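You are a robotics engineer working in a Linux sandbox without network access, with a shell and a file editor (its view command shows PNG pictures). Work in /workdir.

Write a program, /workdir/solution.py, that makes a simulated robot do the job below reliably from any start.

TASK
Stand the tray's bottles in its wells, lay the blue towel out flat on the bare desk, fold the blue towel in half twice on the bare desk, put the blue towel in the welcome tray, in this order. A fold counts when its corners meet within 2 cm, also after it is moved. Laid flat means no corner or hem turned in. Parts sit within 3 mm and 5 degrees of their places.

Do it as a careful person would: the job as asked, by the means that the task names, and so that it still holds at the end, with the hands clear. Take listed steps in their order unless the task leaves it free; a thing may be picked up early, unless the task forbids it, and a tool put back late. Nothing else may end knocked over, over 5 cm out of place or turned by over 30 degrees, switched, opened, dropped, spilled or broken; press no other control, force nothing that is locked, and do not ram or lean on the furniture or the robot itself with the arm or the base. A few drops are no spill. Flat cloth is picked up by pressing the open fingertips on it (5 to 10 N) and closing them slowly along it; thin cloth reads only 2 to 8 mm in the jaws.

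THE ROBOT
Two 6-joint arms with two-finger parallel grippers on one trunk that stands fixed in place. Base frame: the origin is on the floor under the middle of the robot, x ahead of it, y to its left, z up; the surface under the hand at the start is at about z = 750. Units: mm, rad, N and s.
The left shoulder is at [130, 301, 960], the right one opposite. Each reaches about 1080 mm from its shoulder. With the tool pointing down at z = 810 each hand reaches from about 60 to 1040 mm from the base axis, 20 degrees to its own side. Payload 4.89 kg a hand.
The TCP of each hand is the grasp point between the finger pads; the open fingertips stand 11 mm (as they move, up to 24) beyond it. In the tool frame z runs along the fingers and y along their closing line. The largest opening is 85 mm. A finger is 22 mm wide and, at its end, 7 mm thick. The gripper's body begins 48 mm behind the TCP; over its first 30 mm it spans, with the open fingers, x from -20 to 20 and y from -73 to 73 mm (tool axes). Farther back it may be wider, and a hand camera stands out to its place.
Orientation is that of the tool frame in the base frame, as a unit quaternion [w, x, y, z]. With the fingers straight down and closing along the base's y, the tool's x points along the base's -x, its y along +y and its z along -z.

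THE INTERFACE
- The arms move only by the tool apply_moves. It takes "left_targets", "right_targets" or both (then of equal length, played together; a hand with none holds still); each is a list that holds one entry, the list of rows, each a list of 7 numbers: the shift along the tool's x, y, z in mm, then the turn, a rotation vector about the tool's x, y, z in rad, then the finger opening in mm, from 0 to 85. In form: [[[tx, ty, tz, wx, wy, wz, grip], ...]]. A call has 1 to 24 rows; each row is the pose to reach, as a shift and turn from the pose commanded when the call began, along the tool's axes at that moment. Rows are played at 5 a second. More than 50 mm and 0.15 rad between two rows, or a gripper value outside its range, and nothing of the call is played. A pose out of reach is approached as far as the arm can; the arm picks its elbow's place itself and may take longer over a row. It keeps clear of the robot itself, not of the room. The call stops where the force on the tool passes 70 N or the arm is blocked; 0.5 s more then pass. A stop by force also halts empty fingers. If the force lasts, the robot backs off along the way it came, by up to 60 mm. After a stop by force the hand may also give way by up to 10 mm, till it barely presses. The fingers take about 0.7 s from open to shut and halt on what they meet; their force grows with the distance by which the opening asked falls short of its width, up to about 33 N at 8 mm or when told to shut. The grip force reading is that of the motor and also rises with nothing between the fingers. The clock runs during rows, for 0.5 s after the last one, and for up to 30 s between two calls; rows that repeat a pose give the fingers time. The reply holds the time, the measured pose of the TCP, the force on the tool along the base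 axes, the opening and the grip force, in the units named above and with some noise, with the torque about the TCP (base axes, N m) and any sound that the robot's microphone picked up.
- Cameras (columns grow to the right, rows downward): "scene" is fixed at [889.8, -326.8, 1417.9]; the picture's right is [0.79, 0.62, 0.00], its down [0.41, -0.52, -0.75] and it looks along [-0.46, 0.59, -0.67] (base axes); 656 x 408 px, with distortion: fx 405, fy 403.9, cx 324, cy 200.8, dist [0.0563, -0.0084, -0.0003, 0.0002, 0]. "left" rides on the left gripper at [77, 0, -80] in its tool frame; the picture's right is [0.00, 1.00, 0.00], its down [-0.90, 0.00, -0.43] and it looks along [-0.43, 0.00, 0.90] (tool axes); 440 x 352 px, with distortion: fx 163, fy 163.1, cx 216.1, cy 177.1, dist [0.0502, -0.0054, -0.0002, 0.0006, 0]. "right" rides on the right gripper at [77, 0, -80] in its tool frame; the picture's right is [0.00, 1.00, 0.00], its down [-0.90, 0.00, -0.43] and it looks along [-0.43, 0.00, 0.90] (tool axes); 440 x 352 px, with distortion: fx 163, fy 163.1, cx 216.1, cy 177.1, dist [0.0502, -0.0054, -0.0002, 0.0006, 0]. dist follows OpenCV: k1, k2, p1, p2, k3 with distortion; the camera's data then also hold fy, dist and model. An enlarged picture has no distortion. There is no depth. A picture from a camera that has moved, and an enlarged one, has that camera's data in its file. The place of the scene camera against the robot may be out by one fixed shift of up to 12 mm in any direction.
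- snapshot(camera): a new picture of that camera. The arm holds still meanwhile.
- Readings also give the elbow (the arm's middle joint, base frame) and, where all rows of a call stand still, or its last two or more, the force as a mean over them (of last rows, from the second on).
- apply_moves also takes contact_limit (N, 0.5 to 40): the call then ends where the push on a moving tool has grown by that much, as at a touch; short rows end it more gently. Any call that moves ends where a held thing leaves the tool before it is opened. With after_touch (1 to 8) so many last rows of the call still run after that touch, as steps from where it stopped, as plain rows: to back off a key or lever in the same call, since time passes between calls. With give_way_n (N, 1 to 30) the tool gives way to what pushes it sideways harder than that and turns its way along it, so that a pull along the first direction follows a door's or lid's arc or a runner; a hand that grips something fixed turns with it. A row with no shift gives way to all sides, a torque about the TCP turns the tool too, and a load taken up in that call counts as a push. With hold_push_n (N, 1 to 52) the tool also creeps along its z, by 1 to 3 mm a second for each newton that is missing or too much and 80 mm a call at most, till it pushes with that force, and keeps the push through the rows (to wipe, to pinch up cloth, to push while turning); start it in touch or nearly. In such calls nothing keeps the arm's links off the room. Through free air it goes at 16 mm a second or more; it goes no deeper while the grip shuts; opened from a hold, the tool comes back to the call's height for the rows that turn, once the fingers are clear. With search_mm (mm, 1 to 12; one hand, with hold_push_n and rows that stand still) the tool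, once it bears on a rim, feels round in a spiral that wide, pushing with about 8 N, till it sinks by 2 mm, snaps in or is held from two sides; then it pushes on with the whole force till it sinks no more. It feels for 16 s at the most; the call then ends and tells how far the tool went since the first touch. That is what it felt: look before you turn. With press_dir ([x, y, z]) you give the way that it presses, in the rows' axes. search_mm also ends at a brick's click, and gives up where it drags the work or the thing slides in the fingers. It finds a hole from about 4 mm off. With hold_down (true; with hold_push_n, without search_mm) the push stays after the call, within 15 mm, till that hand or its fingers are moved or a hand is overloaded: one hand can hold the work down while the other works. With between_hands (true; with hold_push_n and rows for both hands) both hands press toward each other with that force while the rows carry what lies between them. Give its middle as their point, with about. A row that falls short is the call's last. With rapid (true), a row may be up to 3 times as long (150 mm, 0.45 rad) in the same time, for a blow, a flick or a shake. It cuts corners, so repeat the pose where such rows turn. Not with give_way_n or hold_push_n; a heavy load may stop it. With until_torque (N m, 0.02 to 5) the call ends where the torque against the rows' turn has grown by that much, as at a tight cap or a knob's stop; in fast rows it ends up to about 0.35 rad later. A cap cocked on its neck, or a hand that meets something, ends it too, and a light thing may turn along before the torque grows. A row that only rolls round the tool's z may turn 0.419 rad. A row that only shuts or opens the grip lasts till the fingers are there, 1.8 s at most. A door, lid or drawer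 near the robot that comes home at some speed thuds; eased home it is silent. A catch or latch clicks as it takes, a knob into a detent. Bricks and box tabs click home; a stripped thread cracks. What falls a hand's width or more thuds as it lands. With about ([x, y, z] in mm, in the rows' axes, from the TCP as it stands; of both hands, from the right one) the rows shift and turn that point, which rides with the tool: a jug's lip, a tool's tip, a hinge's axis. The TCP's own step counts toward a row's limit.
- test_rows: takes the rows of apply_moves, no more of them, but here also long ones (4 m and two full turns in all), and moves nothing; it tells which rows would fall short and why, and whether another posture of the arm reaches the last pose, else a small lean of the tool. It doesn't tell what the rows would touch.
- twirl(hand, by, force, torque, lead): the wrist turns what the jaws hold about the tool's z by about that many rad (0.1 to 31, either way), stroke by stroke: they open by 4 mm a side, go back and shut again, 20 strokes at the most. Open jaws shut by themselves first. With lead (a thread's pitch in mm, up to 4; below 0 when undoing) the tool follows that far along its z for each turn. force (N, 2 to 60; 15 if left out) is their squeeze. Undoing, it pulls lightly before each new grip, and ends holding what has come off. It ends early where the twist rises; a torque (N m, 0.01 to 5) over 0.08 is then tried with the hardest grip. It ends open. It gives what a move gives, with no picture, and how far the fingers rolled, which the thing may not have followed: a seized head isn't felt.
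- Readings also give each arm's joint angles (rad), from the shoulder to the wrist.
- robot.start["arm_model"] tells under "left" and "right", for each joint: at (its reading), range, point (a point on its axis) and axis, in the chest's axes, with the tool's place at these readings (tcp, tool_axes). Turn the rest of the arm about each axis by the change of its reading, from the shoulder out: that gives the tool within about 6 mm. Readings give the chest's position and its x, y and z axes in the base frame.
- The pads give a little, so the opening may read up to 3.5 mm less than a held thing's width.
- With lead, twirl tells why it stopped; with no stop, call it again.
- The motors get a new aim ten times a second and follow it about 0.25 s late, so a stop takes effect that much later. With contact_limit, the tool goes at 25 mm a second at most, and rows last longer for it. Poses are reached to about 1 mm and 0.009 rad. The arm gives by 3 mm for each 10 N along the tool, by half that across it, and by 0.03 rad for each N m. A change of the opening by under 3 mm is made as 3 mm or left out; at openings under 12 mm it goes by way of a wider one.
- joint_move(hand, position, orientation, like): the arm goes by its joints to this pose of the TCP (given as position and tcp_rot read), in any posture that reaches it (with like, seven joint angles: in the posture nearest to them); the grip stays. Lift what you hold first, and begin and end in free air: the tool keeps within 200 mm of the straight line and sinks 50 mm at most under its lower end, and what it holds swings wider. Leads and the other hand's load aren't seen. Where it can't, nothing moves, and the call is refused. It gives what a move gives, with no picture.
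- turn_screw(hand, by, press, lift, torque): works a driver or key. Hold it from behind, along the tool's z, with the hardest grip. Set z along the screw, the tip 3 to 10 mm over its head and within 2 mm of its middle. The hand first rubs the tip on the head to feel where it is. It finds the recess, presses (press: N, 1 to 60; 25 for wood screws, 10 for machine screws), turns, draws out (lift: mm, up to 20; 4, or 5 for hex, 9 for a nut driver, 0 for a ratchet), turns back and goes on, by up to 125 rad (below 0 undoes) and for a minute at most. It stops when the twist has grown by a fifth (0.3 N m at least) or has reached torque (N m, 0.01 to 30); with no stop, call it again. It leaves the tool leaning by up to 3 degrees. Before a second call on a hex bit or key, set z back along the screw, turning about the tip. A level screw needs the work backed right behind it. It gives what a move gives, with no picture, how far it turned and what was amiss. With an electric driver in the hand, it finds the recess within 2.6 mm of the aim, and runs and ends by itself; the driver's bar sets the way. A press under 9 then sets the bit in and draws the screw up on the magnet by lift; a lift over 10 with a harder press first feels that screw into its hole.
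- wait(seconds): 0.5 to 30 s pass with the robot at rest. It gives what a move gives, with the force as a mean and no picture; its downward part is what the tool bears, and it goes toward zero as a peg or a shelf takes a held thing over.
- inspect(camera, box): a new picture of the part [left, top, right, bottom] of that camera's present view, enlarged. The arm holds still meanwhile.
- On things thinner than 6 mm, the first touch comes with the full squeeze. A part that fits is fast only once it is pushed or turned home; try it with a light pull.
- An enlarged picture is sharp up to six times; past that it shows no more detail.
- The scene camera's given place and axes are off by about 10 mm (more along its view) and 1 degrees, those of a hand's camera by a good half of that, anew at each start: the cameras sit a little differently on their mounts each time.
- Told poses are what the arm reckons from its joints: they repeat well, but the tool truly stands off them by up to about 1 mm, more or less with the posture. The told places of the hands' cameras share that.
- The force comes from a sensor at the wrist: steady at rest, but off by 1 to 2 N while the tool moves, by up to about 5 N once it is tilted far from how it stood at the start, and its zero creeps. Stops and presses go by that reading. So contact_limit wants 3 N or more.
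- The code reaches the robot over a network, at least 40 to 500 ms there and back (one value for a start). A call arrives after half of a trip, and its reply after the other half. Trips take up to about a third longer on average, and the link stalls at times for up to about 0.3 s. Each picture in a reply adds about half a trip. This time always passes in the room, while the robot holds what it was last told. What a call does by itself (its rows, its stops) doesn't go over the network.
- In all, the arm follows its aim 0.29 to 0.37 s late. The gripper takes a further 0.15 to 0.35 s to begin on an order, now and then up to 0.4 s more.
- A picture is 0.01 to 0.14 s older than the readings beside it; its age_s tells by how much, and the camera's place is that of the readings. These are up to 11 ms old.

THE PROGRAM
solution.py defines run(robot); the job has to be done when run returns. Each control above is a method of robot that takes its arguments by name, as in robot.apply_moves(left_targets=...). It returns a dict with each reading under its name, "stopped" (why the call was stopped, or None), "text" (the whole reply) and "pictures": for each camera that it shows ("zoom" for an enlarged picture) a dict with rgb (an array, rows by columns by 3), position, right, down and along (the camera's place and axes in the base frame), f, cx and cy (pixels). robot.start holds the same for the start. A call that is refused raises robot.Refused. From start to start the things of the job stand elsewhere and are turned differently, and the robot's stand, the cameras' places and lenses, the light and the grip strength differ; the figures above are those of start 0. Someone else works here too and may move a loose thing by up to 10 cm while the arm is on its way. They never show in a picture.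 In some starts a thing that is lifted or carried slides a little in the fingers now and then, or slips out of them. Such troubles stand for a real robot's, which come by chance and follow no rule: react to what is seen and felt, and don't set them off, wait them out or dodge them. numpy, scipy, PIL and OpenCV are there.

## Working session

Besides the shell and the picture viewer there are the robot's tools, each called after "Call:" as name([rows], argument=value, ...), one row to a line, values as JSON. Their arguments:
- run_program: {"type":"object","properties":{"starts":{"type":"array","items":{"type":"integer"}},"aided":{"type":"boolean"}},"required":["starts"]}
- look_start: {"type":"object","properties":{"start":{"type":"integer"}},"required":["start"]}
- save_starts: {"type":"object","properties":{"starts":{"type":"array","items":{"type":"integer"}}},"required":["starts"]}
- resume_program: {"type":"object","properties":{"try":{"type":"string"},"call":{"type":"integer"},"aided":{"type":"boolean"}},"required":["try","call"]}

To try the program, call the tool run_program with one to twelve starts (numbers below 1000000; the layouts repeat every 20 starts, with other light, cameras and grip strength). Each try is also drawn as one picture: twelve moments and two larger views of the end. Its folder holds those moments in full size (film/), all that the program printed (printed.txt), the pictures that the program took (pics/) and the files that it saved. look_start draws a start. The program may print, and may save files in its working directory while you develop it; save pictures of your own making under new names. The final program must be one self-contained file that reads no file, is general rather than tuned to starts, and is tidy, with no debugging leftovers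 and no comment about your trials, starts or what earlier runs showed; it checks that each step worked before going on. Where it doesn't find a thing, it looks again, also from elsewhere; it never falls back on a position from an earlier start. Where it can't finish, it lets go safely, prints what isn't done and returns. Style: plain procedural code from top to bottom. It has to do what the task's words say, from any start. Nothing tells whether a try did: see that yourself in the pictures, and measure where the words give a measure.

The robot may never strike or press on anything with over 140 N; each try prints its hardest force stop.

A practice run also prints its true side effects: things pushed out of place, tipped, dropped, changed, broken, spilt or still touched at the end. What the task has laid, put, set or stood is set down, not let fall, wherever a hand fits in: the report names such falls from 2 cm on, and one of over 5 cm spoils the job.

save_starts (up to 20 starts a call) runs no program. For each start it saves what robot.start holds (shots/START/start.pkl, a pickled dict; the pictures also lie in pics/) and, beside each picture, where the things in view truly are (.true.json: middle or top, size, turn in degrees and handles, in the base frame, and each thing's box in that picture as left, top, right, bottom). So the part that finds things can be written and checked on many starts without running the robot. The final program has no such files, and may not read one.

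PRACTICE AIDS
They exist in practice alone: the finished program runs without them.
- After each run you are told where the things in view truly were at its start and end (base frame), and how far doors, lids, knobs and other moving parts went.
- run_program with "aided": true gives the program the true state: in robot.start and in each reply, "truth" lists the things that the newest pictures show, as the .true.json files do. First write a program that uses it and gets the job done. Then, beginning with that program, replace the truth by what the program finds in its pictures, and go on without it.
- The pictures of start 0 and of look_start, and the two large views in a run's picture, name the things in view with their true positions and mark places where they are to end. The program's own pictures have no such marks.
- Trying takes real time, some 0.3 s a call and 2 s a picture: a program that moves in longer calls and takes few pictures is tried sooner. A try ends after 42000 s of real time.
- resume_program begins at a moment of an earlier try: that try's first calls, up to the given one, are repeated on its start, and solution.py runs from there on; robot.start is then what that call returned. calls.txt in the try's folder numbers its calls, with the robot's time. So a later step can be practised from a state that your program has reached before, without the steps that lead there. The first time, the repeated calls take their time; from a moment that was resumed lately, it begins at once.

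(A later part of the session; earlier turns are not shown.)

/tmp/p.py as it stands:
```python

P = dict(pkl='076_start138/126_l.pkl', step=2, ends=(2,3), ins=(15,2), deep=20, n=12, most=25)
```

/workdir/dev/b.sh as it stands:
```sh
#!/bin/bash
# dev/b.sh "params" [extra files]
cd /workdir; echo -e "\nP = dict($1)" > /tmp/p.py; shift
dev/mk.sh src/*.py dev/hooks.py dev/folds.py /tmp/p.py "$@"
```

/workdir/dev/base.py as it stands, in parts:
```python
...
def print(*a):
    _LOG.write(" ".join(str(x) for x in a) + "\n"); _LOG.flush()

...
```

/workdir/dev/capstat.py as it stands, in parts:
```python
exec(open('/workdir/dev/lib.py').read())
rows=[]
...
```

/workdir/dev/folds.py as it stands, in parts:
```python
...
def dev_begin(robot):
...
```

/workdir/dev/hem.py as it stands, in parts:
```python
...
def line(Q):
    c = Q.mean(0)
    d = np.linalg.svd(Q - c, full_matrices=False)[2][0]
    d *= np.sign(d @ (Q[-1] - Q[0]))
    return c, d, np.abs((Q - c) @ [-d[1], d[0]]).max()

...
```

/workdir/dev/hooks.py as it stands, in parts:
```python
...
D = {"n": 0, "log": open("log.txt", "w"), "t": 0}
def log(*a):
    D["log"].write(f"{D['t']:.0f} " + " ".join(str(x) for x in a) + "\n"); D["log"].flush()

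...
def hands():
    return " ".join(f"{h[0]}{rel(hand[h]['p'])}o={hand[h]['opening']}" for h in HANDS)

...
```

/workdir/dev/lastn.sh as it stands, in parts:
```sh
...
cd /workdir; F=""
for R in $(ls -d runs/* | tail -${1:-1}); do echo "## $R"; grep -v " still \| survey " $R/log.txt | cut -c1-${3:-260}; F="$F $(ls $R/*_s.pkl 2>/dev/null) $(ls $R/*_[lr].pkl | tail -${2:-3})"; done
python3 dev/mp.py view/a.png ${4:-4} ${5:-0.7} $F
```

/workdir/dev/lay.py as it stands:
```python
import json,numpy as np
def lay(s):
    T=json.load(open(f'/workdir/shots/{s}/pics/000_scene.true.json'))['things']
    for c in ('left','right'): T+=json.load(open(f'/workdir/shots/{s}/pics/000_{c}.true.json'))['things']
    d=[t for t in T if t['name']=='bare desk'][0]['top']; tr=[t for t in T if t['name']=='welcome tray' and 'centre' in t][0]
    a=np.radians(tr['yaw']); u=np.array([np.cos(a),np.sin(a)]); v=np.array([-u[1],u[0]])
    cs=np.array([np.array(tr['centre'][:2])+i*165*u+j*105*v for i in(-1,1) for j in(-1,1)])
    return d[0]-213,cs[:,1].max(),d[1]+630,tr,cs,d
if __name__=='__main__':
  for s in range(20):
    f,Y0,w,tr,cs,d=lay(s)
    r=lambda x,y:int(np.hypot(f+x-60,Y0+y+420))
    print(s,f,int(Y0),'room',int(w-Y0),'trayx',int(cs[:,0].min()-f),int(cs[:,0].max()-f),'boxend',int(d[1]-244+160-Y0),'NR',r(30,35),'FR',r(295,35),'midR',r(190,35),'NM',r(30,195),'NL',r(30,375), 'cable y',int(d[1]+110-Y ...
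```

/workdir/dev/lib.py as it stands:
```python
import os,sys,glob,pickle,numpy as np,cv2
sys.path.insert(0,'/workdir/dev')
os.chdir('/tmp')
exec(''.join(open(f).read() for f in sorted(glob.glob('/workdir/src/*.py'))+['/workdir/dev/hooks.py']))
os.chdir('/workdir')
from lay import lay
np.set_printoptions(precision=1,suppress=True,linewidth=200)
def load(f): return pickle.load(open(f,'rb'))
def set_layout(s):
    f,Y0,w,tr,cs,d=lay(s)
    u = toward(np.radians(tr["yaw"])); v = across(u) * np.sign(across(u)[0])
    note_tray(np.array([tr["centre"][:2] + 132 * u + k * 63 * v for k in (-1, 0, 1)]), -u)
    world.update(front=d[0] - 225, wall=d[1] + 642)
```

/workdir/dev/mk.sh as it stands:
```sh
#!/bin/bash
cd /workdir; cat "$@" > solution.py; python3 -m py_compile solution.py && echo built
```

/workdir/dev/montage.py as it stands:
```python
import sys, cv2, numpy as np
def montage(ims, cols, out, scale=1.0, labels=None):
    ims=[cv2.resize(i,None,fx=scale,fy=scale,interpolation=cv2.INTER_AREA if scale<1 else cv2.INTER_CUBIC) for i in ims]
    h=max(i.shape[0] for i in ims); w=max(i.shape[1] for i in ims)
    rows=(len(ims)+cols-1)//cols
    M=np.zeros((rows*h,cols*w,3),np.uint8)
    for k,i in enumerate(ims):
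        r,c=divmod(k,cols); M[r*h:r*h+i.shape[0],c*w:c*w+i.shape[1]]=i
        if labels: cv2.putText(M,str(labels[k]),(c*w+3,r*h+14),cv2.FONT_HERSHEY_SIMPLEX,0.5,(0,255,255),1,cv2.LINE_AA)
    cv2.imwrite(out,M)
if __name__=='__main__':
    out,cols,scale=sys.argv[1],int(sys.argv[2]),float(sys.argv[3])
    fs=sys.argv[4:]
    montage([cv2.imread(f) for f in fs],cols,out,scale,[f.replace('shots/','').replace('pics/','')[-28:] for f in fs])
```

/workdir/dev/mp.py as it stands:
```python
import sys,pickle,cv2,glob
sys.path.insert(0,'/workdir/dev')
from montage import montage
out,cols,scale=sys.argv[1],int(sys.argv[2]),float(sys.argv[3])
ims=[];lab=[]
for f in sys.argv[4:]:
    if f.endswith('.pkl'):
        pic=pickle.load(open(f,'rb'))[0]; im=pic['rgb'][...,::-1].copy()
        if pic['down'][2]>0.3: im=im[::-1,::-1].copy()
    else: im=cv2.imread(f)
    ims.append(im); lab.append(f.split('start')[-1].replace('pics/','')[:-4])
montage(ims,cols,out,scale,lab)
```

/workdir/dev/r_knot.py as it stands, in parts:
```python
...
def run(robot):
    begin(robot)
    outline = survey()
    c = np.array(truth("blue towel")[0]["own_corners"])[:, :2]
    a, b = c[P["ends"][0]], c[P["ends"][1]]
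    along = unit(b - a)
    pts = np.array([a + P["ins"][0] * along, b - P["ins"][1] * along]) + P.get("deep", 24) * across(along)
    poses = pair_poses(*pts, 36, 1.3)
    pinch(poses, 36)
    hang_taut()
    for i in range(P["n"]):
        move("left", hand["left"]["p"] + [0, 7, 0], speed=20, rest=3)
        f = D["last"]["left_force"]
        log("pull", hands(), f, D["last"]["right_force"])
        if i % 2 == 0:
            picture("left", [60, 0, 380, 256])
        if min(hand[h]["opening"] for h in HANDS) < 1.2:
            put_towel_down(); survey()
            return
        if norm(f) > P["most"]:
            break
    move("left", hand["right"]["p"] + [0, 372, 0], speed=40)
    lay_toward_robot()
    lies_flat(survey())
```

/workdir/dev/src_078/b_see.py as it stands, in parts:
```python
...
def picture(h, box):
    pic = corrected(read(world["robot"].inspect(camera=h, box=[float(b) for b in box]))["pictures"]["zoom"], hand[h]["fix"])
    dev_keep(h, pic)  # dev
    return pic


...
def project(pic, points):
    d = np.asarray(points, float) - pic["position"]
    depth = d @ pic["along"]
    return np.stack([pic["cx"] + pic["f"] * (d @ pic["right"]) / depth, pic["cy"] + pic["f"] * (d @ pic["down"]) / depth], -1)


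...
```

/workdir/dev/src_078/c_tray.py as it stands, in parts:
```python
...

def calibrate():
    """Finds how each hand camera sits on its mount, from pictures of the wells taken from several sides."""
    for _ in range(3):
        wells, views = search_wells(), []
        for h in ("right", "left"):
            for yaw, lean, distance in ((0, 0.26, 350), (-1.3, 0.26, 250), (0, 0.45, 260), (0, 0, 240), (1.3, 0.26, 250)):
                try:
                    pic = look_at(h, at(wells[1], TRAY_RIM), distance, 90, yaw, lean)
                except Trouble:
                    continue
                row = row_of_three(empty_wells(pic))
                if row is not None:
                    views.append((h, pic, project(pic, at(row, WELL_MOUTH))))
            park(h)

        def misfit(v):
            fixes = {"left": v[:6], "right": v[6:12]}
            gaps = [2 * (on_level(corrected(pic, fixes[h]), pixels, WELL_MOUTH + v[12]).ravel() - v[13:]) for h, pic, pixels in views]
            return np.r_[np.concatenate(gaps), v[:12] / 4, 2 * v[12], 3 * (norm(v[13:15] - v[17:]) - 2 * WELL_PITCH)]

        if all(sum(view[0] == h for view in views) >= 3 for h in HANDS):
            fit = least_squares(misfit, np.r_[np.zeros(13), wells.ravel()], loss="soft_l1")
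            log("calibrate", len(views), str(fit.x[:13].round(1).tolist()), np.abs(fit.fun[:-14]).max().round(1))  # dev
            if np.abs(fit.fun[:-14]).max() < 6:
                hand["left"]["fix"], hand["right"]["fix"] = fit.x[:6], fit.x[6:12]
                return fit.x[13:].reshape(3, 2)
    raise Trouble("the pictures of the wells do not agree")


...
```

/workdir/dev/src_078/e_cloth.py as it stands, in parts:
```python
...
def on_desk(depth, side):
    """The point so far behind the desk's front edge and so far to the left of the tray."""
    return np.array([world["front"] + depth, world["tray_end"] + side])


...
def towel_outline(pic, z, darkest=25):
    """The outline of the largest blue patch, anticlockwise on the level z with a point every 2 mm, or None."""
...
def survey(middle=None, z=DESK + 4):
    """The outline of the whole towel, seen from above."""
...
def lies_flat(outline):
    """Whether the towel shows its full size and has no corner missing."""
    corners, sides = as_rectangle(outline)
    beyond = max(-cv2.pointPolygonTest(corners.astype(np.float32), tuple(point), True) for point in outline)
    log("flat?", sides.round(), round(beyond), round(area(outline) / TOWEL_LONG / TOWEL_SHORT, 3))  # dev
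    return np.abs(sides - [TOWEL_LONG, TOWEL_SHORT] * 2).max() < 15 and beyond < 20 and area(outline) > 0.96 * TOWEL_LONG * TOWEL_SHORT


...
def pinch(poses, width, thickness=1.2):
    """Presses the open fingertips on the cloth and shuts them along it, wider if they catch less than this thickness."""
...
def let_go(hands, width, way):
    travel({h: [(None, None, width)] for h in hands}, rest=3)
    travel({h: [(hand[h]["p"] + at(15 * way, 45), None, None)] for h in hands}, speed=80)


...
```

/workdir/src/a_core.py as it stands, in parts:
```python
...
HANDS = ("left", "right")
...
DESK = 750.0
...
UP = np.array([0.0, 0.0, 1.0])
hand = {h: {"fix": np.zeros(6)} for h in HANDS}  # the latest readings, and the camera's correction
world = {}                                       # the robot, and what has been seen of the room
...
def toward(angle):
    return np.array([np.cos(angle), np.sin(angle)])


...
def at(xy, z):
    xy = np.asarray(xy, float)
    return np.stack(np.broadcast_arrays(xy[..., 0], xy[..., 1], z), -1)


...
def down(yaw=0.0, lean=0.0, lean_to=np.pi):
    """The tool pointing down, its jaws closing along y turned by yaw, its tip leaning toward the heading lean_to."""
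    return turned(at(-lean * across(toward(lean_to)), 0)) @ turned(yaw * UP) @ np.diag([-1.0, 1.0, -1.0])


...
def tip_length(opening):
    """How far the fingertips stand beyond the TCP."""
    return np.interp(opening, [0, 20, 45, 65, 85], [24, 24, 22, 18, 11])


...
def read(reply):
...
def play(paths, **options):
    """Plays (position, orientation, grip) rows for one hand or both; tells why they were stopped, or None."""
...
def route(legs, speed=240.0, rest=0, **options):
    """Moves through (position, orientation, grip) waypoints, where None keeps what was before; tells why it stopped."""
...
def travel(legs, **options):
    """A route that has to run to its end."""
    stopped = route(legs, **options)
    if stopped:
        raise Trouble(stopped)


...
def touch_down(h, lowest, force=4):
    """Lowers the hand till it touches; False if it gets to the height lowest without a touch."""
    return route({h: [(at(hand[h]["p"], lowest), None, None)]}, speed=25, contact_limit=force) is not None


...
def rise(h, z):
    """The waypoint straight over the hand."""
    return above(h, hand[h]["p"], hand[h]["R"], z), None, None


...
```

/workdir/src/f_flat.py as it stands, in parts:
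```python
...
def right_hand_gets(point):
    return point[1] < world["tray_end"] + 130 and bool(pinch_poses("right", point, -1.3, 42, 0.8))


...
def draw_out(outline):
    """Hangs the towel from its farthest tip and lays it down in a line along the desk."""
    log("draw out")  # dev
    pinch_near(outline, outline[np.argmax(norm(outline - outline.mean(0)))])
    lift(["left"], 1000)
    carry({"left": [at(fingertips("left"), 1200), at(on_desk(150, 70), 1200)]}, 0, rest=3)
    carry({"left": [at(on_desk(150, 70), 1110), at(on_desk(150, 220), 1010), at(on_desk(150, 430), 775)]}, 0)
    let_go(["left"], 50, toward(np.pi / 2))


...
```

View /workdir/view/a.png

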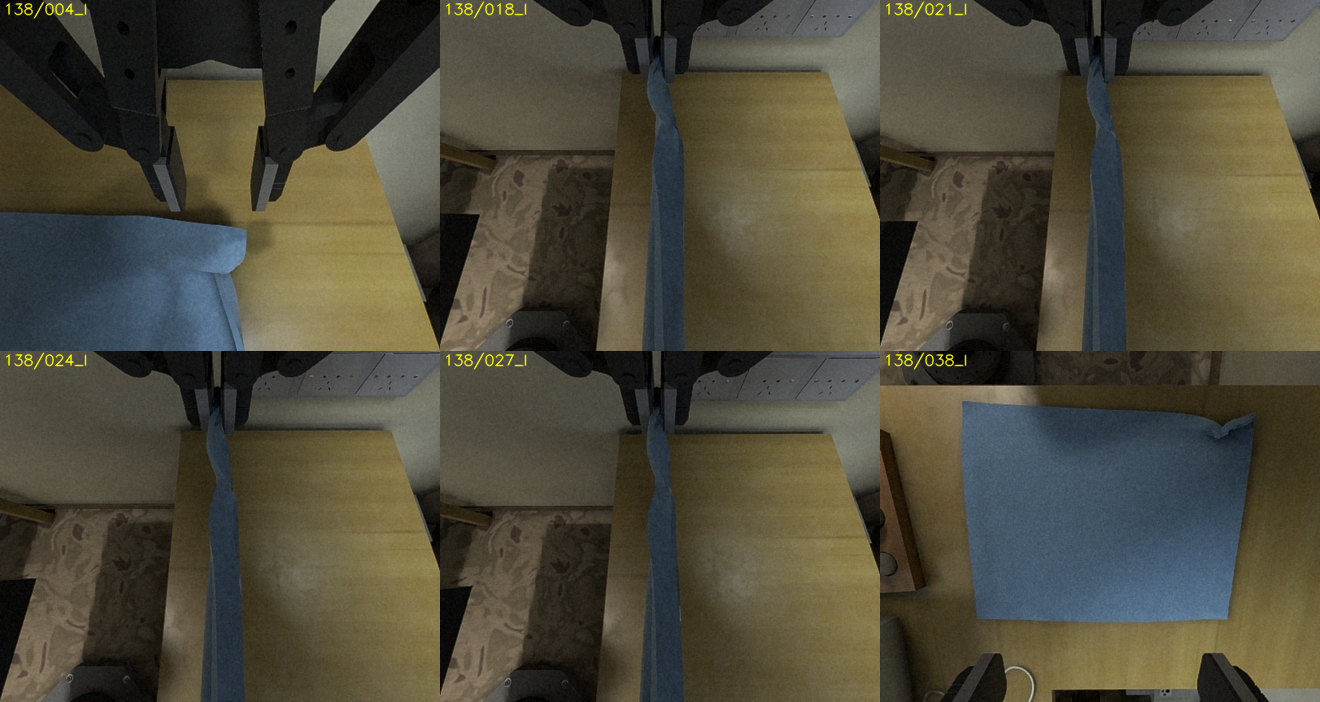

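```bash
cd /workdir && cat > dev/kv.py <<'EOF'
# rectified close views: out X Y files...
import sys
exec(open('/workdir/dev/lib.py').read())
ims=[]
for a in sys.argv[2:]:
    f,X0,Y0=a.split(':'); X0,Y0=float(X0),float(Y0)
    f=glob.glob('runs/'+f+'_l.pkl')[0]
    pic,tr,hd,w=load(f); world.update(w); res=0.45
    X,Y=np.meshgrid(np.arange(X0+70,X0-70,-res),np.arange(Y0+90,Y0-110,-res),indexing='ij')
    uv=project(pic,at(np.stack([X+w['front'],Y+w['tray_end']],-1),DESK+4)).astype(np.float32)
    im=cv2.remap(pic['rgb'],uv[...,0],uv[...,1],cv2.INTER_CUBIC)[...,::-1].copy()
    im=np.clip(im.astype(float)*1.6,0,255).astype(np.uint8)
    px=lambda x,y:(int((Y0+90-y)/res),int((X0+70-x)/res))
    for x in range(0,440,20):
        cv2.putText(im,str(x),(2,px(x,0)[1]+4),0,0.35,(0,255,255),1)
        for y in range(0,540,20): cv2.circle(im,px(x,y),1,(0,0,255),-1)
    for y in range(0,540,20): cv2.putText(im,str(y),(px(0,y)[0]-10,10),0,0.35,(0,255,255),1)
    cv2.putText(im,a,(40,300),0,0.45,(0,255,255),1)
    ims.append(im[:310,:444])
while len(ims)%3: ims.append(ims[0]*0)
cv2.imwrite(sys.argv[1],np.vstack([np.hstack(ims[i:i+3]) for i in range(0,len(ims),3)]))
EOF
grep "survey" runs/076_start138/log.txt | head -12 | cut -c1-130; python3 dev/kv.py view/a.png 076*138/126:290:370 082*/038:50:370 076*130/170:50:370 076*130/152:50:370 076*130/133:50:370 071*127/318:300:90 && echo ok; grep survey runs/076_start130/log.txt | head -6 | cut -c1-130
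```

```text
155 survey 33 open 0.28 top 821 [[196,218,753],[264,106,753],[199,55,754],[84,254,753]]
227 survey 101 open 0.86 top 790 [[21,397,753],[82,4,753],[265,38,761],[286,397,790]]
285 survey 113 open 0.96 top 784 [[22,425,753],[22,36,754],[316,33,753],[311,396,783]]
342 survey 113 open 0.95 top 785 [[23,423,753],[22,35,754],[315,29,753],[311,392,783]]
399 survey 114 open 0.96 top 783 [[24,422,753],[22,32,754],[315,26,753],[312,389,782]]
461 survey 102 open 0.88 top 774 [[270,423,766],[277,33,772],[41,26,753],[40,392,758]]
524 survey 105 open 0.89 top 782 [[65,451,753],[40,55,757],[312,38,782],[250,391,766]]
586 survey 113 open 0.97 top 770 [[26,427,753],[21,35,754],[317,31,753],[311,393,753]]
651 survey 114 open 0.96 top 773 [[50,447,753],[31,50,757],[326,43,753],[330,396,753]]
688 survey 47 open 0.4 top 783 [[166,437,753],[171,169,753],[196,44,753],[276,274,753]]
751 survey 63 open 0.54 top 779 [[292,505,756],[101,168,755],[301,63,768],[99,322,755]]
783 survey 58 open 0.5 top 790 [[289,502,758],[304,364,783],[241,91,763],[98,322,755]]
ok
172 survey 35 open 0.3 top 822 [[195,179,753],[271,75,753],[197,6,756],[85,214,753]]
238 survey 114 open 0.97 top 767 [[31,416,753],[59,21,753],[352,50,753],[321,422,753]]
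294 survey 114 open 0.97 top 767 [[20,416,753],[25,30,757],[319,29,753],[315,411,753]]
349 survey 114 open 0.96 top 767 [[23,412,753],[23,23,753],[318,23,753],[317,405,753]]
407 survey 116 open 0.98 top 772 [[335,415,753],[331,24,754],[35,27,753],[49,409,772]]
409 survey 116 open 0.98 top 772 [[335,415,753],[331,24,754],[35,27,753],[49,409,772]]
```

View /workdir/view/a.png

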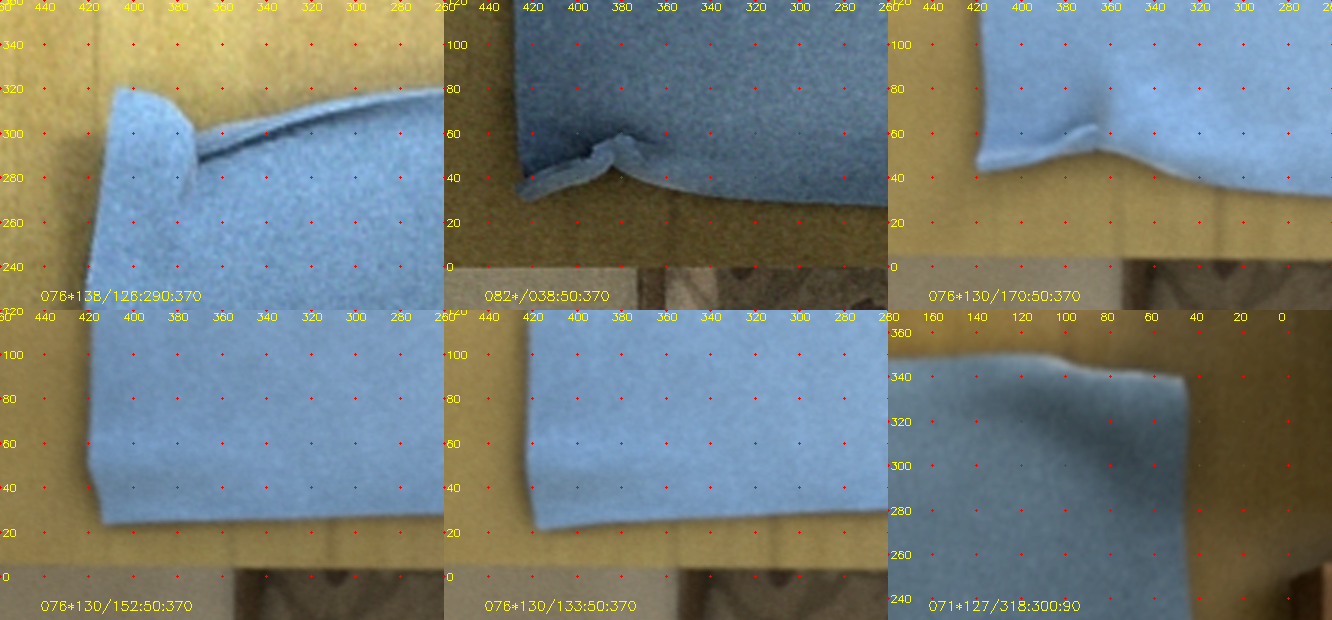

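```bash
cd /workdir && cat > dev/r_knot2.py <<'EOF'

def run(robot):
    world["robot"] = robot
    read(robot.start)
    dev_begin(robot)
    for X, Y, force, width, kind in P["acts"]:
        R = down(np.pi / 2)
        out = toward(0)
        p = at(on_desk(X, Y), DESK + tip_length(0))
        travel({"left": [rise("left", 860), (at(p, 860), R, 0), (p + 45 * UP, None, None)]}, rest=2)
        touch_down("left", p[2] - 5, 5)
        p = hand["left"]["p"]
        if kind == "spread":
            rows = [(p + at(out * o / 2, 0), R, o) for o in (0, 0, 0, 0, *np.linspace(4, width, 12), width, width)]
        play({"left": rows}, hold_push_n=force)
        log("act", hands(), D["last"]["left_force"])
        picture("left", [110, 130, 330, 306])
        travel({"left": [rise("left", 860)]}, speed=80)
        lies_flat(survey())
EOF
dev/b.sh "pkl='076_start138/126_l.pkl', step=2, acts=[(280,358,14,45,'spread')]" dev/r_knot2.py
```

```text
built
```

Call:
resume_program(try="076_start138", call=126, aided=true)

```text
start 138: the program ran to its end; ended at 306 s after 8 calls; force stops 0; side effects: none; picture: runs/083_start138/film.png
truly, at the start (base frame, mm): welcome tray middle [558.0, -6.0, 764.0], turned 93.0 degrees; mouthwash bottle middle [583.0, -110.0, 798.0], turned 93.0 degrees; mouthwash bottle middle [534.0, -40.0, 798.0], turned 93.0 degrees; mouthwash bottle middle [571.0, 34.0, 798.0], turned 93.0 degrees; blue towel middle [585.0, 377.0, 771.0], its own corners [[588.0, 424.0, 753.0], [656.0, 312.0, 753.0], [591.0, 261.0, 754.0], [476.0, 460.0, 753.0]], 28% lying open; bare desk top [615.0, 194.0, 750.0], turned -90.0 degrees; welcome tray top [559.0, -39.0, 756.0], turned 93.0 degrees; white box middle [812.0, -50.0, 825.0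], turned -93.0 degrees
truly, at the end (base frame, mm): welcome tray middle [558.0, -6.0, 764.0], turned 93.0 degrees; mouthwash bottle middle [486.0, 121.0, 798.0], turned 98.0 degrees; mouthwash bottle middle [550.0, 125.0, 798.0], turned 98.0 degrees; mouthwash bottle middle [614.0, 129.0, 798.0], turned 84.0 degrees; blue towel middle [570.0, 436.0, 754.0], its own corners [[439.0, 637.0, 753.0], [415.0, 241.0, 754.0], [711.0, 243.0, 753.0], [724.0, 605.0, 776.0]], 96% lying open; bare desk top [615.0, 194.0, 750.0], turned -90.0 degrees; welcome tray top [559.0, -39.0, 756.0], turned 93.0 degrees
```

```bash
cd /workdir; cat runs/083*/log.txt | cut -c1-200; python3 dev/mp.py view/a.png 2 1.4 runs/083*/*_l.pkl && echo ok
```

```text
298 act l[301,359,774]o=45.6 r[7,-806,1061]o=84.7 [-3.2, 0.9, 13.2]
300 lag [6]
305 survey 112 open 0.96 top 776 [[47,431,753],[23,35,754],[319,37,753],[332,399,776]]
305 flat? [374. 293. 397. 298.] 6 0.956
ok
```

View /workdir/view/a.png

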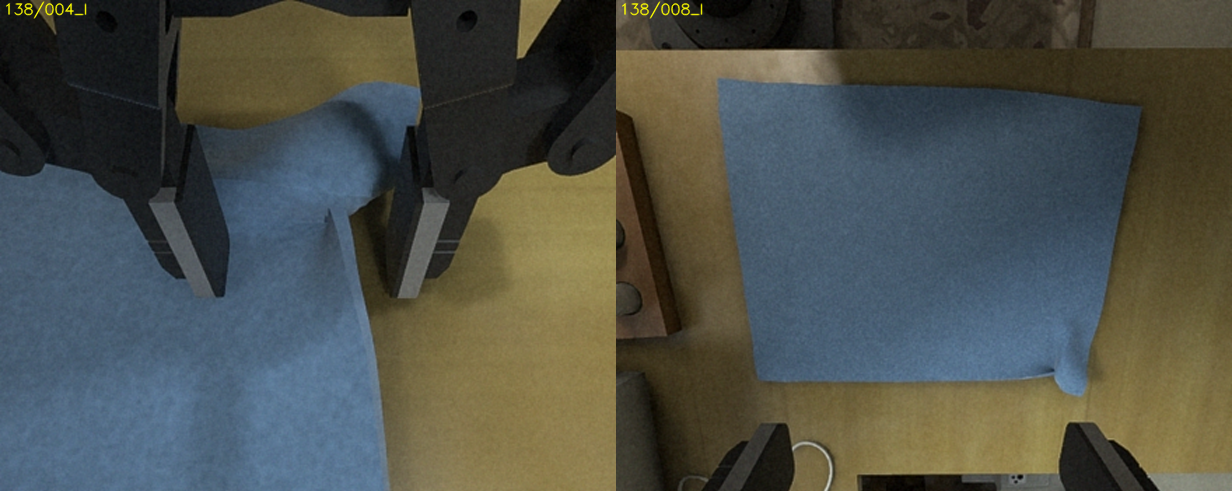

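```bash
cd /workdir && dev/b.sh "pkl='076_start138/126_l.pkl', step=2, acts=[(278,370,35,45,'spread')]" dev/r_knot2.py
```

```text
built
```

Call:
resume_program(try="076_start138", call=126, aided=true)

```text
start 138: the program crashed; ended at 299 s after 5 calls; force stops 0; side effects: none; picture: runs/084_start138/film.png
truly, at the start (base frame, mm): welcome tray middle [558.0, -6.0, 764.0], turned 93.0 degrees; mouthwash bottle middle [583.0, -110.0, 798.0], turned 93.0 degrees; mouthwash bottle middle [534.0, -40.0, 798.0], turned 93.0 degrees; mouthwash bottle middle [571.0, 34.0, 798.0], turned 93.0 degrees; blue towel middle [585.0, 377.0, 771.0], its own corners [[588.0, 424.0, 753.0], [656.0, 312.0, 753.0], [591.0, 261.0, 754.0], [476.0, 460.0, 753.0]], 28% lying open; bare desk top [615.0, 194.0, 750.0], turned -90.0 degrees; welcome tray top [559.0, -39.0, 756.0], turned 93.0 degrees; white box middle [812.0, -50.0, 825.0], turned -93.0 degrees
truly, at the end (base frame, mm): welcome tray middle [558.0, -6.0, 764.0], turned 93.0 degrees; mouthwash bottle middle [486.0, 121.0, 798.0], turned 98.0 degrees; mouthwash bottle middle [550.0, 125.0, 798.0], turned 98.0 degrees; mouthwash bottle middle [614.0, 129.0, 798.0], turned 84.0 degrees; blue towel middle [575.0, 438.0, 753.0], its own corners [[443.0, 641.0, 753.0], [414.0, 246.0, 754.0], [709.0, 240.0, 753.0], [731.0, 605.0, 773.0]], 97% lying open; bare desk top [615.0, 194.0, 750.0], turned -90.0 degrees; welcome tray top [559.0, -39.0, 756.0], turned 93.0 degrees
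Traceback (most recent call last):
  File "solution.py", line 1552, in run
    travel({"left": [rise("left", 860)]}, speed=80)
    ~~~~~~^^^^^^^^^^^^^^^^^^^^^^^^^^^^^^^^^^^^^^^^^
  File "solution.py", line 220, in travel
    raise Trouble(stopped)
<run_path>.Trouble: stopped in row 5 (left hand): the held thing left the tool; the commanded pose is now the measured one
```

```bash
cd /workdir && dev/b.sh "pkl='076_start138/126_l.pkl', step=2, acts=[(285,366,30,45,'spread')]" dev/r_knot2.py
```

```text
built
```

Call:
resume_program(try="076_start138", call=126, aided=true)

```text
start 138: the program crashed; ended at 299 s after 5 calls; force stops 0; side effects: none; picture: runs/085_start138/film.png
truly, at the start (base frame, mm): welcome tray middle [558.0, -6.0, 764.0], turned 93.0 degrees; mouthwash bottle middle [583.0, -110.0, 798.0], turned 93.0 degrees; mouthwash bottle middle [534.0, -40.0, 798.0], turned 93.0 degrees; mouthwash bottle middle [571.0, 34.0, 798.0], turned 93.0 degrees; blue towel middle [585.0, 377.0, 771.0], its own corners [[588.0, 424.0, 753.0], [656.0, 312.0, 753.0], [591.0, 261.0, 754.0], [476.0, 460.0, 753.0]], 28% lying open; bare desk top [615.0, 194.0, 750.0], turned -90.0 degrees; welcome tray top [559.0, -39.0, 756.0], turned 93.0 degrees; white box middle [812.0, -50.0, 825.0], turned -93.0 degrees
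truly, at the end (base frame, mm): welcome tray middle [558.0, -6.0, 764.0], turned 93.0 degrees; mouthwash bottle middle [486.0, 121.0, 798.0], turned 98.0 degrees; mouthwash bottle middle [550.0, 125.0, 798.0], turned 98.0 degrees; mouthwash bottle middle [614.0, 129.0, 798.0], turned 84.0 degrees; blue towel middle [573.0, 437.0, 754.0], its own corners [[439.0, 640.0, 753.0], [415.0, 244.0, 754.0], [711.0, 242.0, 753.0], [731.0, 605.0, 769.0]], 97% lying open; bare desk top [615.0, 194.0, 750.0], turned -90.0 degrees; welcome tray top [559.0, -39.0, 756.0], turned 93.0 degrees
Traceback (most recent call last):
  File "solution.py", line 1552, in run
    travel({"left": [rise("left", 860)]}, speed=80)
    ~~~~~~^^^^^^^^^^^^^^^^^^^^^^^^^^^^^^^^^^^^^^^^^
  File "solution.py", line 220, in travel
    raise Trouble(stopped)
<run_path>.Trouble: stopped in row 5 (left hand): the held thing left the tool; the commanded pose is now the measured one
```

```bash
cd /workdir; cat runs/08[45]*/log.txt | cut -c1-200; python3 dev/mp.py view/a.png 2 1.2 runs/08[45]*/*_l.pkl && echo ok
```

```text
297 act l[300,371,748]o=67.7 r[7,-806,1061]o=84.7 [-3.1, 1.6, 10.3]
299 STOP stopped in row 5 (left hand): the held thing left the tool; the commanded pose is now the measured one l[300,371,814]o=44.5 r[7,-806,1061]o=84.7
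297 act l[307,368,756]o=61.9 r[7,-806,1061]o=84.7 [-3.8, 0.7, 13.0]
299 STOP stopped in row 5 (left hand): the held thing left the tool; the commanded pose is now the measured one l[306,367,820]o=44.5 r[7,-806,1061]o=84.7
ok
```

```bash
cd /workdir && ls runs/084*/film | tail -4; python3 - <<'EOF'
import cv2,glob,numpy as np
a=cv2.imread('/workdir/view/a.png'); print(a.shape)
EOF
```

```text
08_299s.png
09_299s.png
10_299s.png
11_299s.png
(421, 1056, 3)
```

View /workdir/view/a.png

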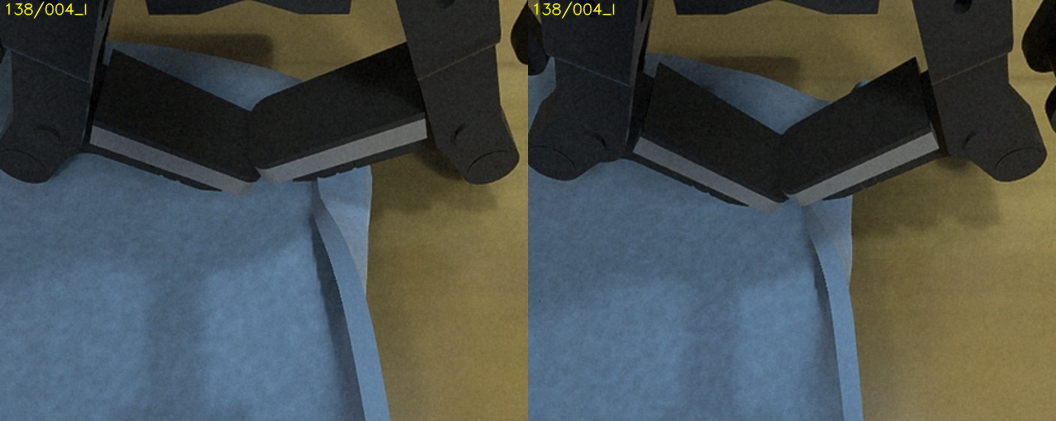

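```bash
cd /workdir && cat > /tmp/fp.py <<'EOF'
import sys,re
exec(open('/workdir/dev/lib.py').read())
ims=[]
for d in sorted(glob.glob('runs/0[67]*_start*')):
    try: L=open(d+'/log.txt').read().split('\n')
    except: continue
    i=[k for k,l in enumerate(L) if '=== lay_out_flat' in l]
    if not i or not any('calibrate' in l for l in L): continue
    n=int(L[i[0]].split()[-1])
    fs=sorted([f for f in glob.glob(d+'/*_[lr].pkl') if int(f.split('/')[-1].split('_')[0])>n],key=lambda f:int(f.split('/')[-1].split('_')[0]))
    sp=[l for l in L[i[0]:] if ' spread ' in l or ' drag ' in l or 'draw out' in l][:1]
    pin=[l for l in L[i[0]:] if ' pinch ' in l][:2]
    if len(fs)<2 or not sp: continue
    pic,tr,hd,w=load(fs[0]); world.update(w)
    _,_,hd2,_=load(fs[1])
    c=np.array([t for t in tr if 'own_corners' in t][0]['own_corners'])
    o=towel_outline(pic,DESK+4); m=o.mean(0); res=1.1
    X,Y=np.meshgrid(np.arange(120,-120,-res),np.arange(150,-150,-res),indexing='ij')
    uv=project(pic,at(np.stack([X,Y],-1)+m,DESK+4)).astype(np.float32)
    im=cv2.remap(pic['rgb'],uv[...,0],uv[...,1],cv2.INTER_CUBIC)[...,::-1].copy()
    im=np.clip(im.astype(float)*1.5,0,255).astype(np.uint8)
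    px=lambda p:(int((150-(p[1]-m[1]))/res),int((120-(p[0]-m[0]))/res))
    for h in HANDS:
        t=hd2[h]['p']+22*hd2[h]['R'][:,2]; y=hd2[h]['R'][:,1]; x=hd2[h]['R'][:,0]
        for s in (-1,1): cv2.line(im,px(t+s*24*y-11*x),px(t+s*24*y+11*x),(0,0,255),2)
    for k,q in enumerate(c): cv2.putText(im,str(k),px(q),0,0.4,(0,255,0),1)
    cv2.putText(im,d[5:].replace('start','')+' '+' '.join(re.findall(r'o=([\d.]+)',pin[-1])) if pin else d,(2,12),0,0.4,(0,255,255),1)
    ims.append(im)
print(len(ims))
ims=ims[-30:]
while len(ims)%6: ims.append(ims[0]*0)
cv2.imwrite('view/a.png',np.vstack([np.hstack(ims[i:i+6]) for i in range(0,len(ims),6)]))
EOF
python3 /tmp/fp.py
```

```text
29
```

View /workdir/view/a.png

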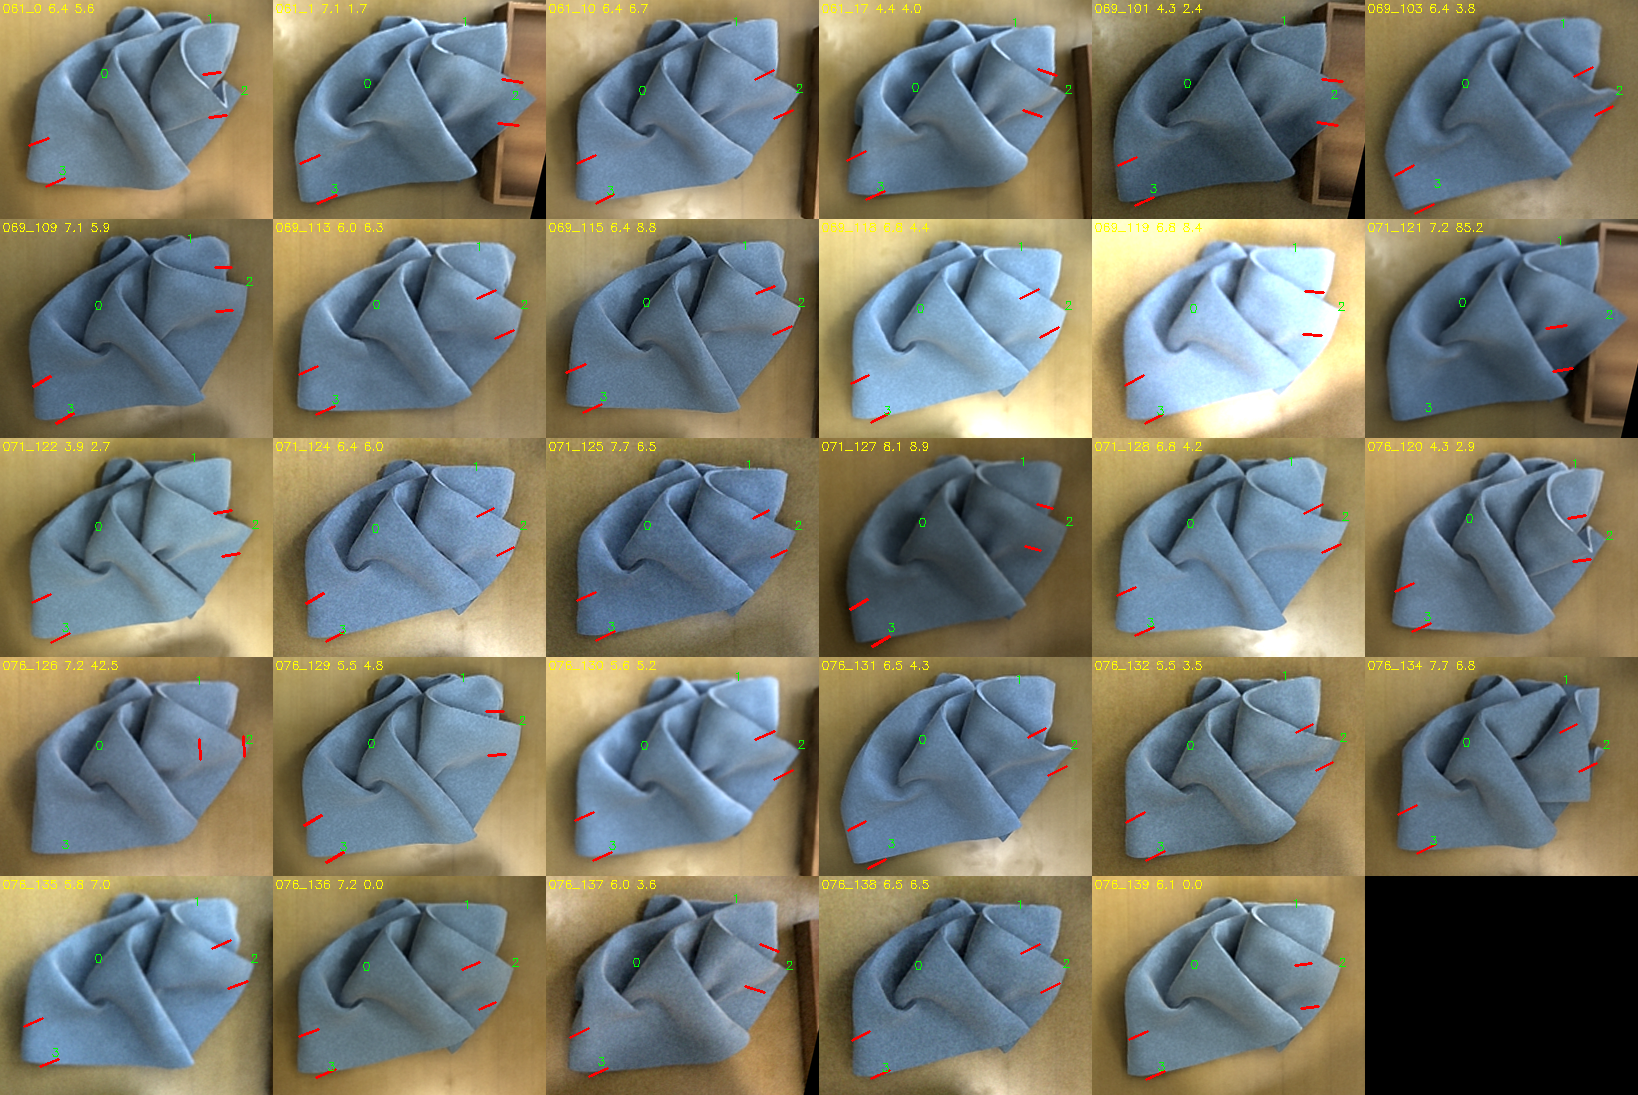

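```bash
cd /workdir && for d in runs/06[19]_start* runs/07[16]_start*; do echo "$d $(grep -m1 ' taut ' $d/log.txt | cut -c1-170)"; done | sed 's/runs.//; s/open.*top//'; cat > dev/r_knot2.py <<'EOF'

def run(robot):
    world["robot"] = robot
    read(robot.start)
    dev_begin(robot)
    for X, Y, yaw, width, kind in P["acts"]:
        R = down(yaw)
        p = at(on_desk(X, Y), DESK + tip_length(width))
        if kind == "pinch":
            pinch({"left": (p, R)}, width)
            picture("left", [110, 130, 330, 306])
            p = hand["left"]["p"]
            travel({"left": [(p + 30 * UP, None, None), (p, None, None)]}, speed=60)
            let_go(["left"], 50, np.zeros(2))
        else:
            travel({"left": [rise("left", 860), (at(p, 860), R, 0), (p + 45 * UP, None, None)]}, rest=2)
            touch_down("left", p[2] - 15, kind)
            log("act", hands(), D["last"]["left_force"])
            picture("left", [110, 130, 330, 306])
            route({"left": [rise("left", 860)]}, speed=80)
        lies_flat(survey())
EOF
dev/b.sh "pkl='076_start138/126_l.pkl', step=2, acts=[(283,366,1.57,40,'pinch')]" dev/r_knot2.py
```

```text
061_start0 212 taut 197 l[89,353,1090]o=4.0 r[87,38,1090]o=2.9  1080 [[99,389,797],[55,12,852],[78,26,1066],[59,379,1065]]
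061_start1 186 taut 230 l[90,356,1090]o=6.7 r[87,34,1088]o=1.7  1100 [[83,390,796],[94,20,821],[86,34,1092],[84,420,1064]]
061_start10 192 taut 222 l[90,368,1090]o=4.8 r[89,41,1090]o=6.7  1079 [[86,385,798],[154,27,860],[89,41,1047],[86,373,1061]]
061_start17 195 taut 209 l[91,340,1089]o=4.0 r[85,33,1087]o=3.6  1108 [[102,226,826],[103,67,1003],[83,15,1061],[83,391,1061]]
069_start101 246 taut 233 l[90,359,1090]o=4.3 r[87,36,1088]o=2.4  1100 [[82,394,797],[81,22,823],[87,39,1087],[50,398,1077]]
069_start102 
069_start103 204 taut 224 l[90,394,1090]o=6.1 r[88,40,1089]o=2.6  1087 [[102,407,800],[115,19,856],[96,61,1039],[74,401,1049]]
069_start109 243 taut 219 l[91,333,1090]o=4.0 r[86,38,1090]o=5.9  1095 [[84,253,805],[136,33,987],[75,16,1076],[78,373,1051]]
069_start113 446 taut 220 l[91,368,1090]o=5.7 r[87,39,1089]o=5.7  1079 [[102,388,793],[148,36,854],[65,36,1063],[60,395,1057]]
069_start115 242 taut 226 l[90,374,1090]o=5.9 r[88,40,1090]o=7.3  1092 [[105,248,818],[97,74,976],[75,42,1051],[82,421,1046]]
069_start118 200 taut 208 l[91,377,1089]o=6.8 r[88,41,1090]o=4.1  1080 [[97,395,801],[143,19,849],[98,40,1050],[84,379,1058]]
069_start119 192 taut 214 l[89,336,1090]o=6.0 r[88,37,1090]o=8.0  1107 [[104,215,829],[109,49,998],[80,12,1074],[103,383,1055]]
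071_start121 272 taut 301 l[90,376,1089]o=3.9 r[87,35,1088]o=4.8  1083 [[90,395,807],[131,27,824],[88,36,1049],[93,419,1072]]
071_start122 195 taut 218 l[89,357,1090]o=3.9 r[85,38,1089]o=2.7  1089 [[96,388,796],[123,8,849],[90,28,1058],[75,404,1057]]
071_start124 199 taut 213 l[90,363,1090]o=6.0 r[88,39,1090]o=5.6  1079 [[91,395,801],[139,24,845],[77,30,1064],[110,411,1062]]
071_start125 204 taut 218 l[90,370,1090]o=7.7 r[88,40,1090]o=6.0  1081 [[86,391,809],[130,23,838],[77,31,1064],[90,366,1063]]
071_start127 199 taut 213 l[90,339,1090]o=6.5 r[87,36,1089]o=8.4  1095 [[107,224,828],[117,40,998],[74,14,1073],[87,341,1059]]
071_start128 286 taut 225 l[90,375,1090]o=6.1 r[89,40,1090]o=4.2  1090 [[98,385,798],[142,27,865],[89,41,1050],[84,374,1057]]
076_start120 183 taut 197 l[90,352,1090]o=4.0 r[88,37,1089]o=2.4  1085 [[93,389,798],[72,9,856],[78,28,1067],[60,375,1070]]
076_start126 202 taut 259 l[90,366,1090]o=4.0 r[84,35,1089]o=7.6  1092 [[124,278,814],[94,17,1035],[87,45,1058],[86,413,1050]]
076_start129 196 taut 225 l[90,331,1090]o=4.4 r[84,38,1088]o=4.4  1100 [[110,250,806],[110,20,981],[80,14,1079],[73,365,1046]]
076_start130 216 taut 225 l[91,375,1091]o=5.2 r[87,41,1090]o=3.2  1080 [[91,400,797],[124,27,826],[85,48,1034],[101,427,1064]]
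076_start131 287 taut 225 l[91,395,1090]o=4.3 r[88,41,1090]o=4.0  1085 [[104,402,800],[132,26,857],[94,60,1041],[86,385,1059]]
076_start132 256 taut 215 l[90,386,1090]o=4.3 r[87,39,1089]o=3.2  1077 [[88,414,800],[120,34,832],[93,57,1039],[106,429,1051]]
076_start134 196 taut 201 l[90,443,1091]o=6.8 r[87,41,1090]o=4.4  1090 [[107,302,857],[104,39,965],[94,134,975],[88,442,1052]]
076_start135 292 taut 224 l[90,367,1090]o=5.1 r[86,41,1089]o=4.8  1091 [[106,254,819],[91,78,972],[84,40,1047],[77,419,1048]]
076_start136 245 taut 195 l[91,328,1090]o=7.2 r[88,40,1090]o=6.7  1092 [[62,339,819],[88,-4,832],[71,3,1077],[78,325,1052]]
076_start137 196 taut 208 l[89,353,1091]o=5.2 r[85,34,1087]o=3.2  1106 [[111,230,834],[151,38,1032],[85,23,1057],[85,357,1060]]
076_start138 205 taut 209 l[90,375,1090]o=5.4 r[87,40,1090]o=6.1  1081 [[90,386,792],[135,23,850],[100,44,1050],[86,428,1062]]
076_start139 199 taut 189 l[90,307,1090]o=5.8 r[87,37,1089]o=7.6  1088 [[78,350,799],[85,-15,815],[90,-8,1088],[86,363,1059]]
built
```

Call:
resume_program(try="076_start138", call=126, aided=true)

```text
start 138: the program ran to its end; ended at 310 s after 12 calls; force stops 0; side effects: none; picture: runs/086_start138/film.png
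truly, at the start (base frame, mm): welcome tray middle [558.0, -6.0, 764.0], turned 93.0 degrees; mouthwash bottle middle [583.0, -110.0, 798.0], turned 93.0 degrees; mouthwash bottle middle [534.0, -40.0, 798.0], turned 93.0 degrees; mouthwash bottle middle [571.0, 34.0, 798.0], turned 93.0 degrees; blue towel middle [585.0, 377.0, 771.0], its own corners [[588.0, 424.0, 753.0], [656.0, 312.0, 753.0], [591.0, 261.0, 754.0], [476.0, 460.0, 753.0]], 28% lying open; bare desk top [615.0, 194.0, 750.0], turned -90.0 degrees; welcome tray top [559.0, -39.0, 756.0], turned 93.0 degrees; white box middle [812.0, -50.0, 825.0], turned -93.0 degrees
truly, at the end (base frame, mm): welcome tray middle [558.0, -6.0, 764.0], turned 93.0 degrees; mouthwash bottle middle [486.0, 121.0, 798.0], turned 98.0 degrees; mouthwash bottle middle [550.0, 125.0, 798.0], turned 98.0 degrees; mouthwash bottle middle [614.0, 129.0, 798.0], turned 84.0 degrees; blue towel middle [570.0, 438.0, 754.0], its own corners [[437.0, 639.0, 753.0], [416.0, 242.0, 754.0], [713.0, 248.0, 753.0], [712.0, 605.0, 759.0]], 96% lying open; bare desk top [615.0, 194.0, 750.0], turned -90.0 degrees; welcome tray top [559.0, -39.0, 756.0], turned 93.0 degrees
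```

```bash
cd /workdir && dev/b.sh "pkl='076_start138/126_l.pkl', step=2, acts=[(287,366,0,40,'pinch')]" dev/r_knot2.py
```

```text
built
```

Call:
resume_program(try="076_start138", call=126, aided=true)

```text
start 138: the program ran to its end; ended at 308 s after 12 calls; force stops 0; side effects: none; picture: runs/087_start138/film.png
truly, at the start (base frame, mm): welcome tray middle [558.0, -6.0, 764.0], turned 93.0 degrees; mouthwash bottle middle [583.0, -110.0, 798.0], turned 93.0 degrees; mouthwash bottle middle [534.0, -40.0, 798.0], turned 93.0 degrees; mouthwash bottle middle [571.0, 34.0, 798.0], turned 93.0 degrees; blue towel middle [585.0, 377.0, 771.0], its own corners [[588.0, 424.0, 753.0], [656.0, 312.0, 753.0], [591.0, 261.0, 754.0], [476.0, 460.0, 753.0]], 28% lying open; bare desk top [615.0, 194.0, 750.0], turned -90.0 degrees; welcome tray top [559.0, -39.0, 756.0], turned 93.0 degrees; white box middle [812.0, -50.0, 825.0], turned -93.0 degrees
truly, at the end (base frame, mm): welcome tray middle [558.0, -6.0, 764.0], turned 93.0 degrees; mouthwash bottle middle [486.0, 121.0, 798.0], turned 98.0 degrees; mouthwash bottle middle [550.0, 125.0, 798.0], turned 98.0 degrees; mouthwash bottle middle [614.0, 129.0, 798.0], turned 84.0 degrees; blue towel middle [573.0, 443.0, 754.0], its own corners [[433.0, 640.0, 753.0], [425.0, 243.0, 754.0], [722.0, 261.0, 753.0], [719.0, 604.0, 753.0]], 95% lying open; bare desk top [615.0, 194.0, 750.0], turned -90.0 degrees; welcome tray top [559.0, -39.0, 756.0], turned 93.0 degrees
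```

```bash
cd /workdir && dev/b.sh "pkl='076_start138/126_l.pkl', step=2, acts=[(290,368,0,0,40),(290,380,0,0,40)]" dev/r_knot2.py
```

```text
built
```

Call:
resume_program(try="076_start138", call=126, aided=true)

```text
start 138: the program ran to its end; ended at 309 s after 12 calls; force stops 0; side effects: none; picture: runs/088_start138/film.png
truly, at the start (base frame, mm): welcome tray middle [558.0, -6.0, 764.0], turned 93.0 degrees; mouthwash bottle middle [583.0, -110.0, 798.0], turned 93.0 degrees; mouthwash bottle middle [534.0, -40.0, 798.0], turned 93.0 degrees; mouthwash bottle middle [571.0, 34.0, 798.0], turned 93.0 degrees; blue towel middle [585.0, 377.0, 771.0], its own corners [[588.0, 424.0, 753.0], [656.0, 312.0, 753.0], [591.0, 261.0, 754.0], [476.0, 460.0, 753.0]], 28% lying open; bare desk top [615.0, 194.0, 750.0], turned -90.0 degrees; welcome tray top [559.0, -39.0, 756.0], turned 93.0 degrees; white box middle [812.0, -50.0, 825.0], turned -93.0 degrees
truly, at the end (base frame, mm): welcome tray middle [558.0, -6.0, 764.0], turned 93.0 degrees; mouthwash bottle middle [486.0, 121.0, 798.0], turned 98.0 degrees; mouthwash bottle middle [550.0, 125.0, 798.0], turned 98.0 degrees; mouthwash bottle middle [614.0, 129.0, 798.0], turned 84.0 degrees; blue towel middle [566.0, 435.0, 754.0], its own corners [[418.0, 634.0, 753.0], [414.0, 242.0, 754.0], [709.0, 239.0, 753.0], [710.0, 605.0, 769.0]], 97% lying open; bare desk top [615.0, 194.0, 750.0], turned -90.0 degrees; welcome tray top [559.0, -39.0, 756.0], turned 93.0 degrees
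```

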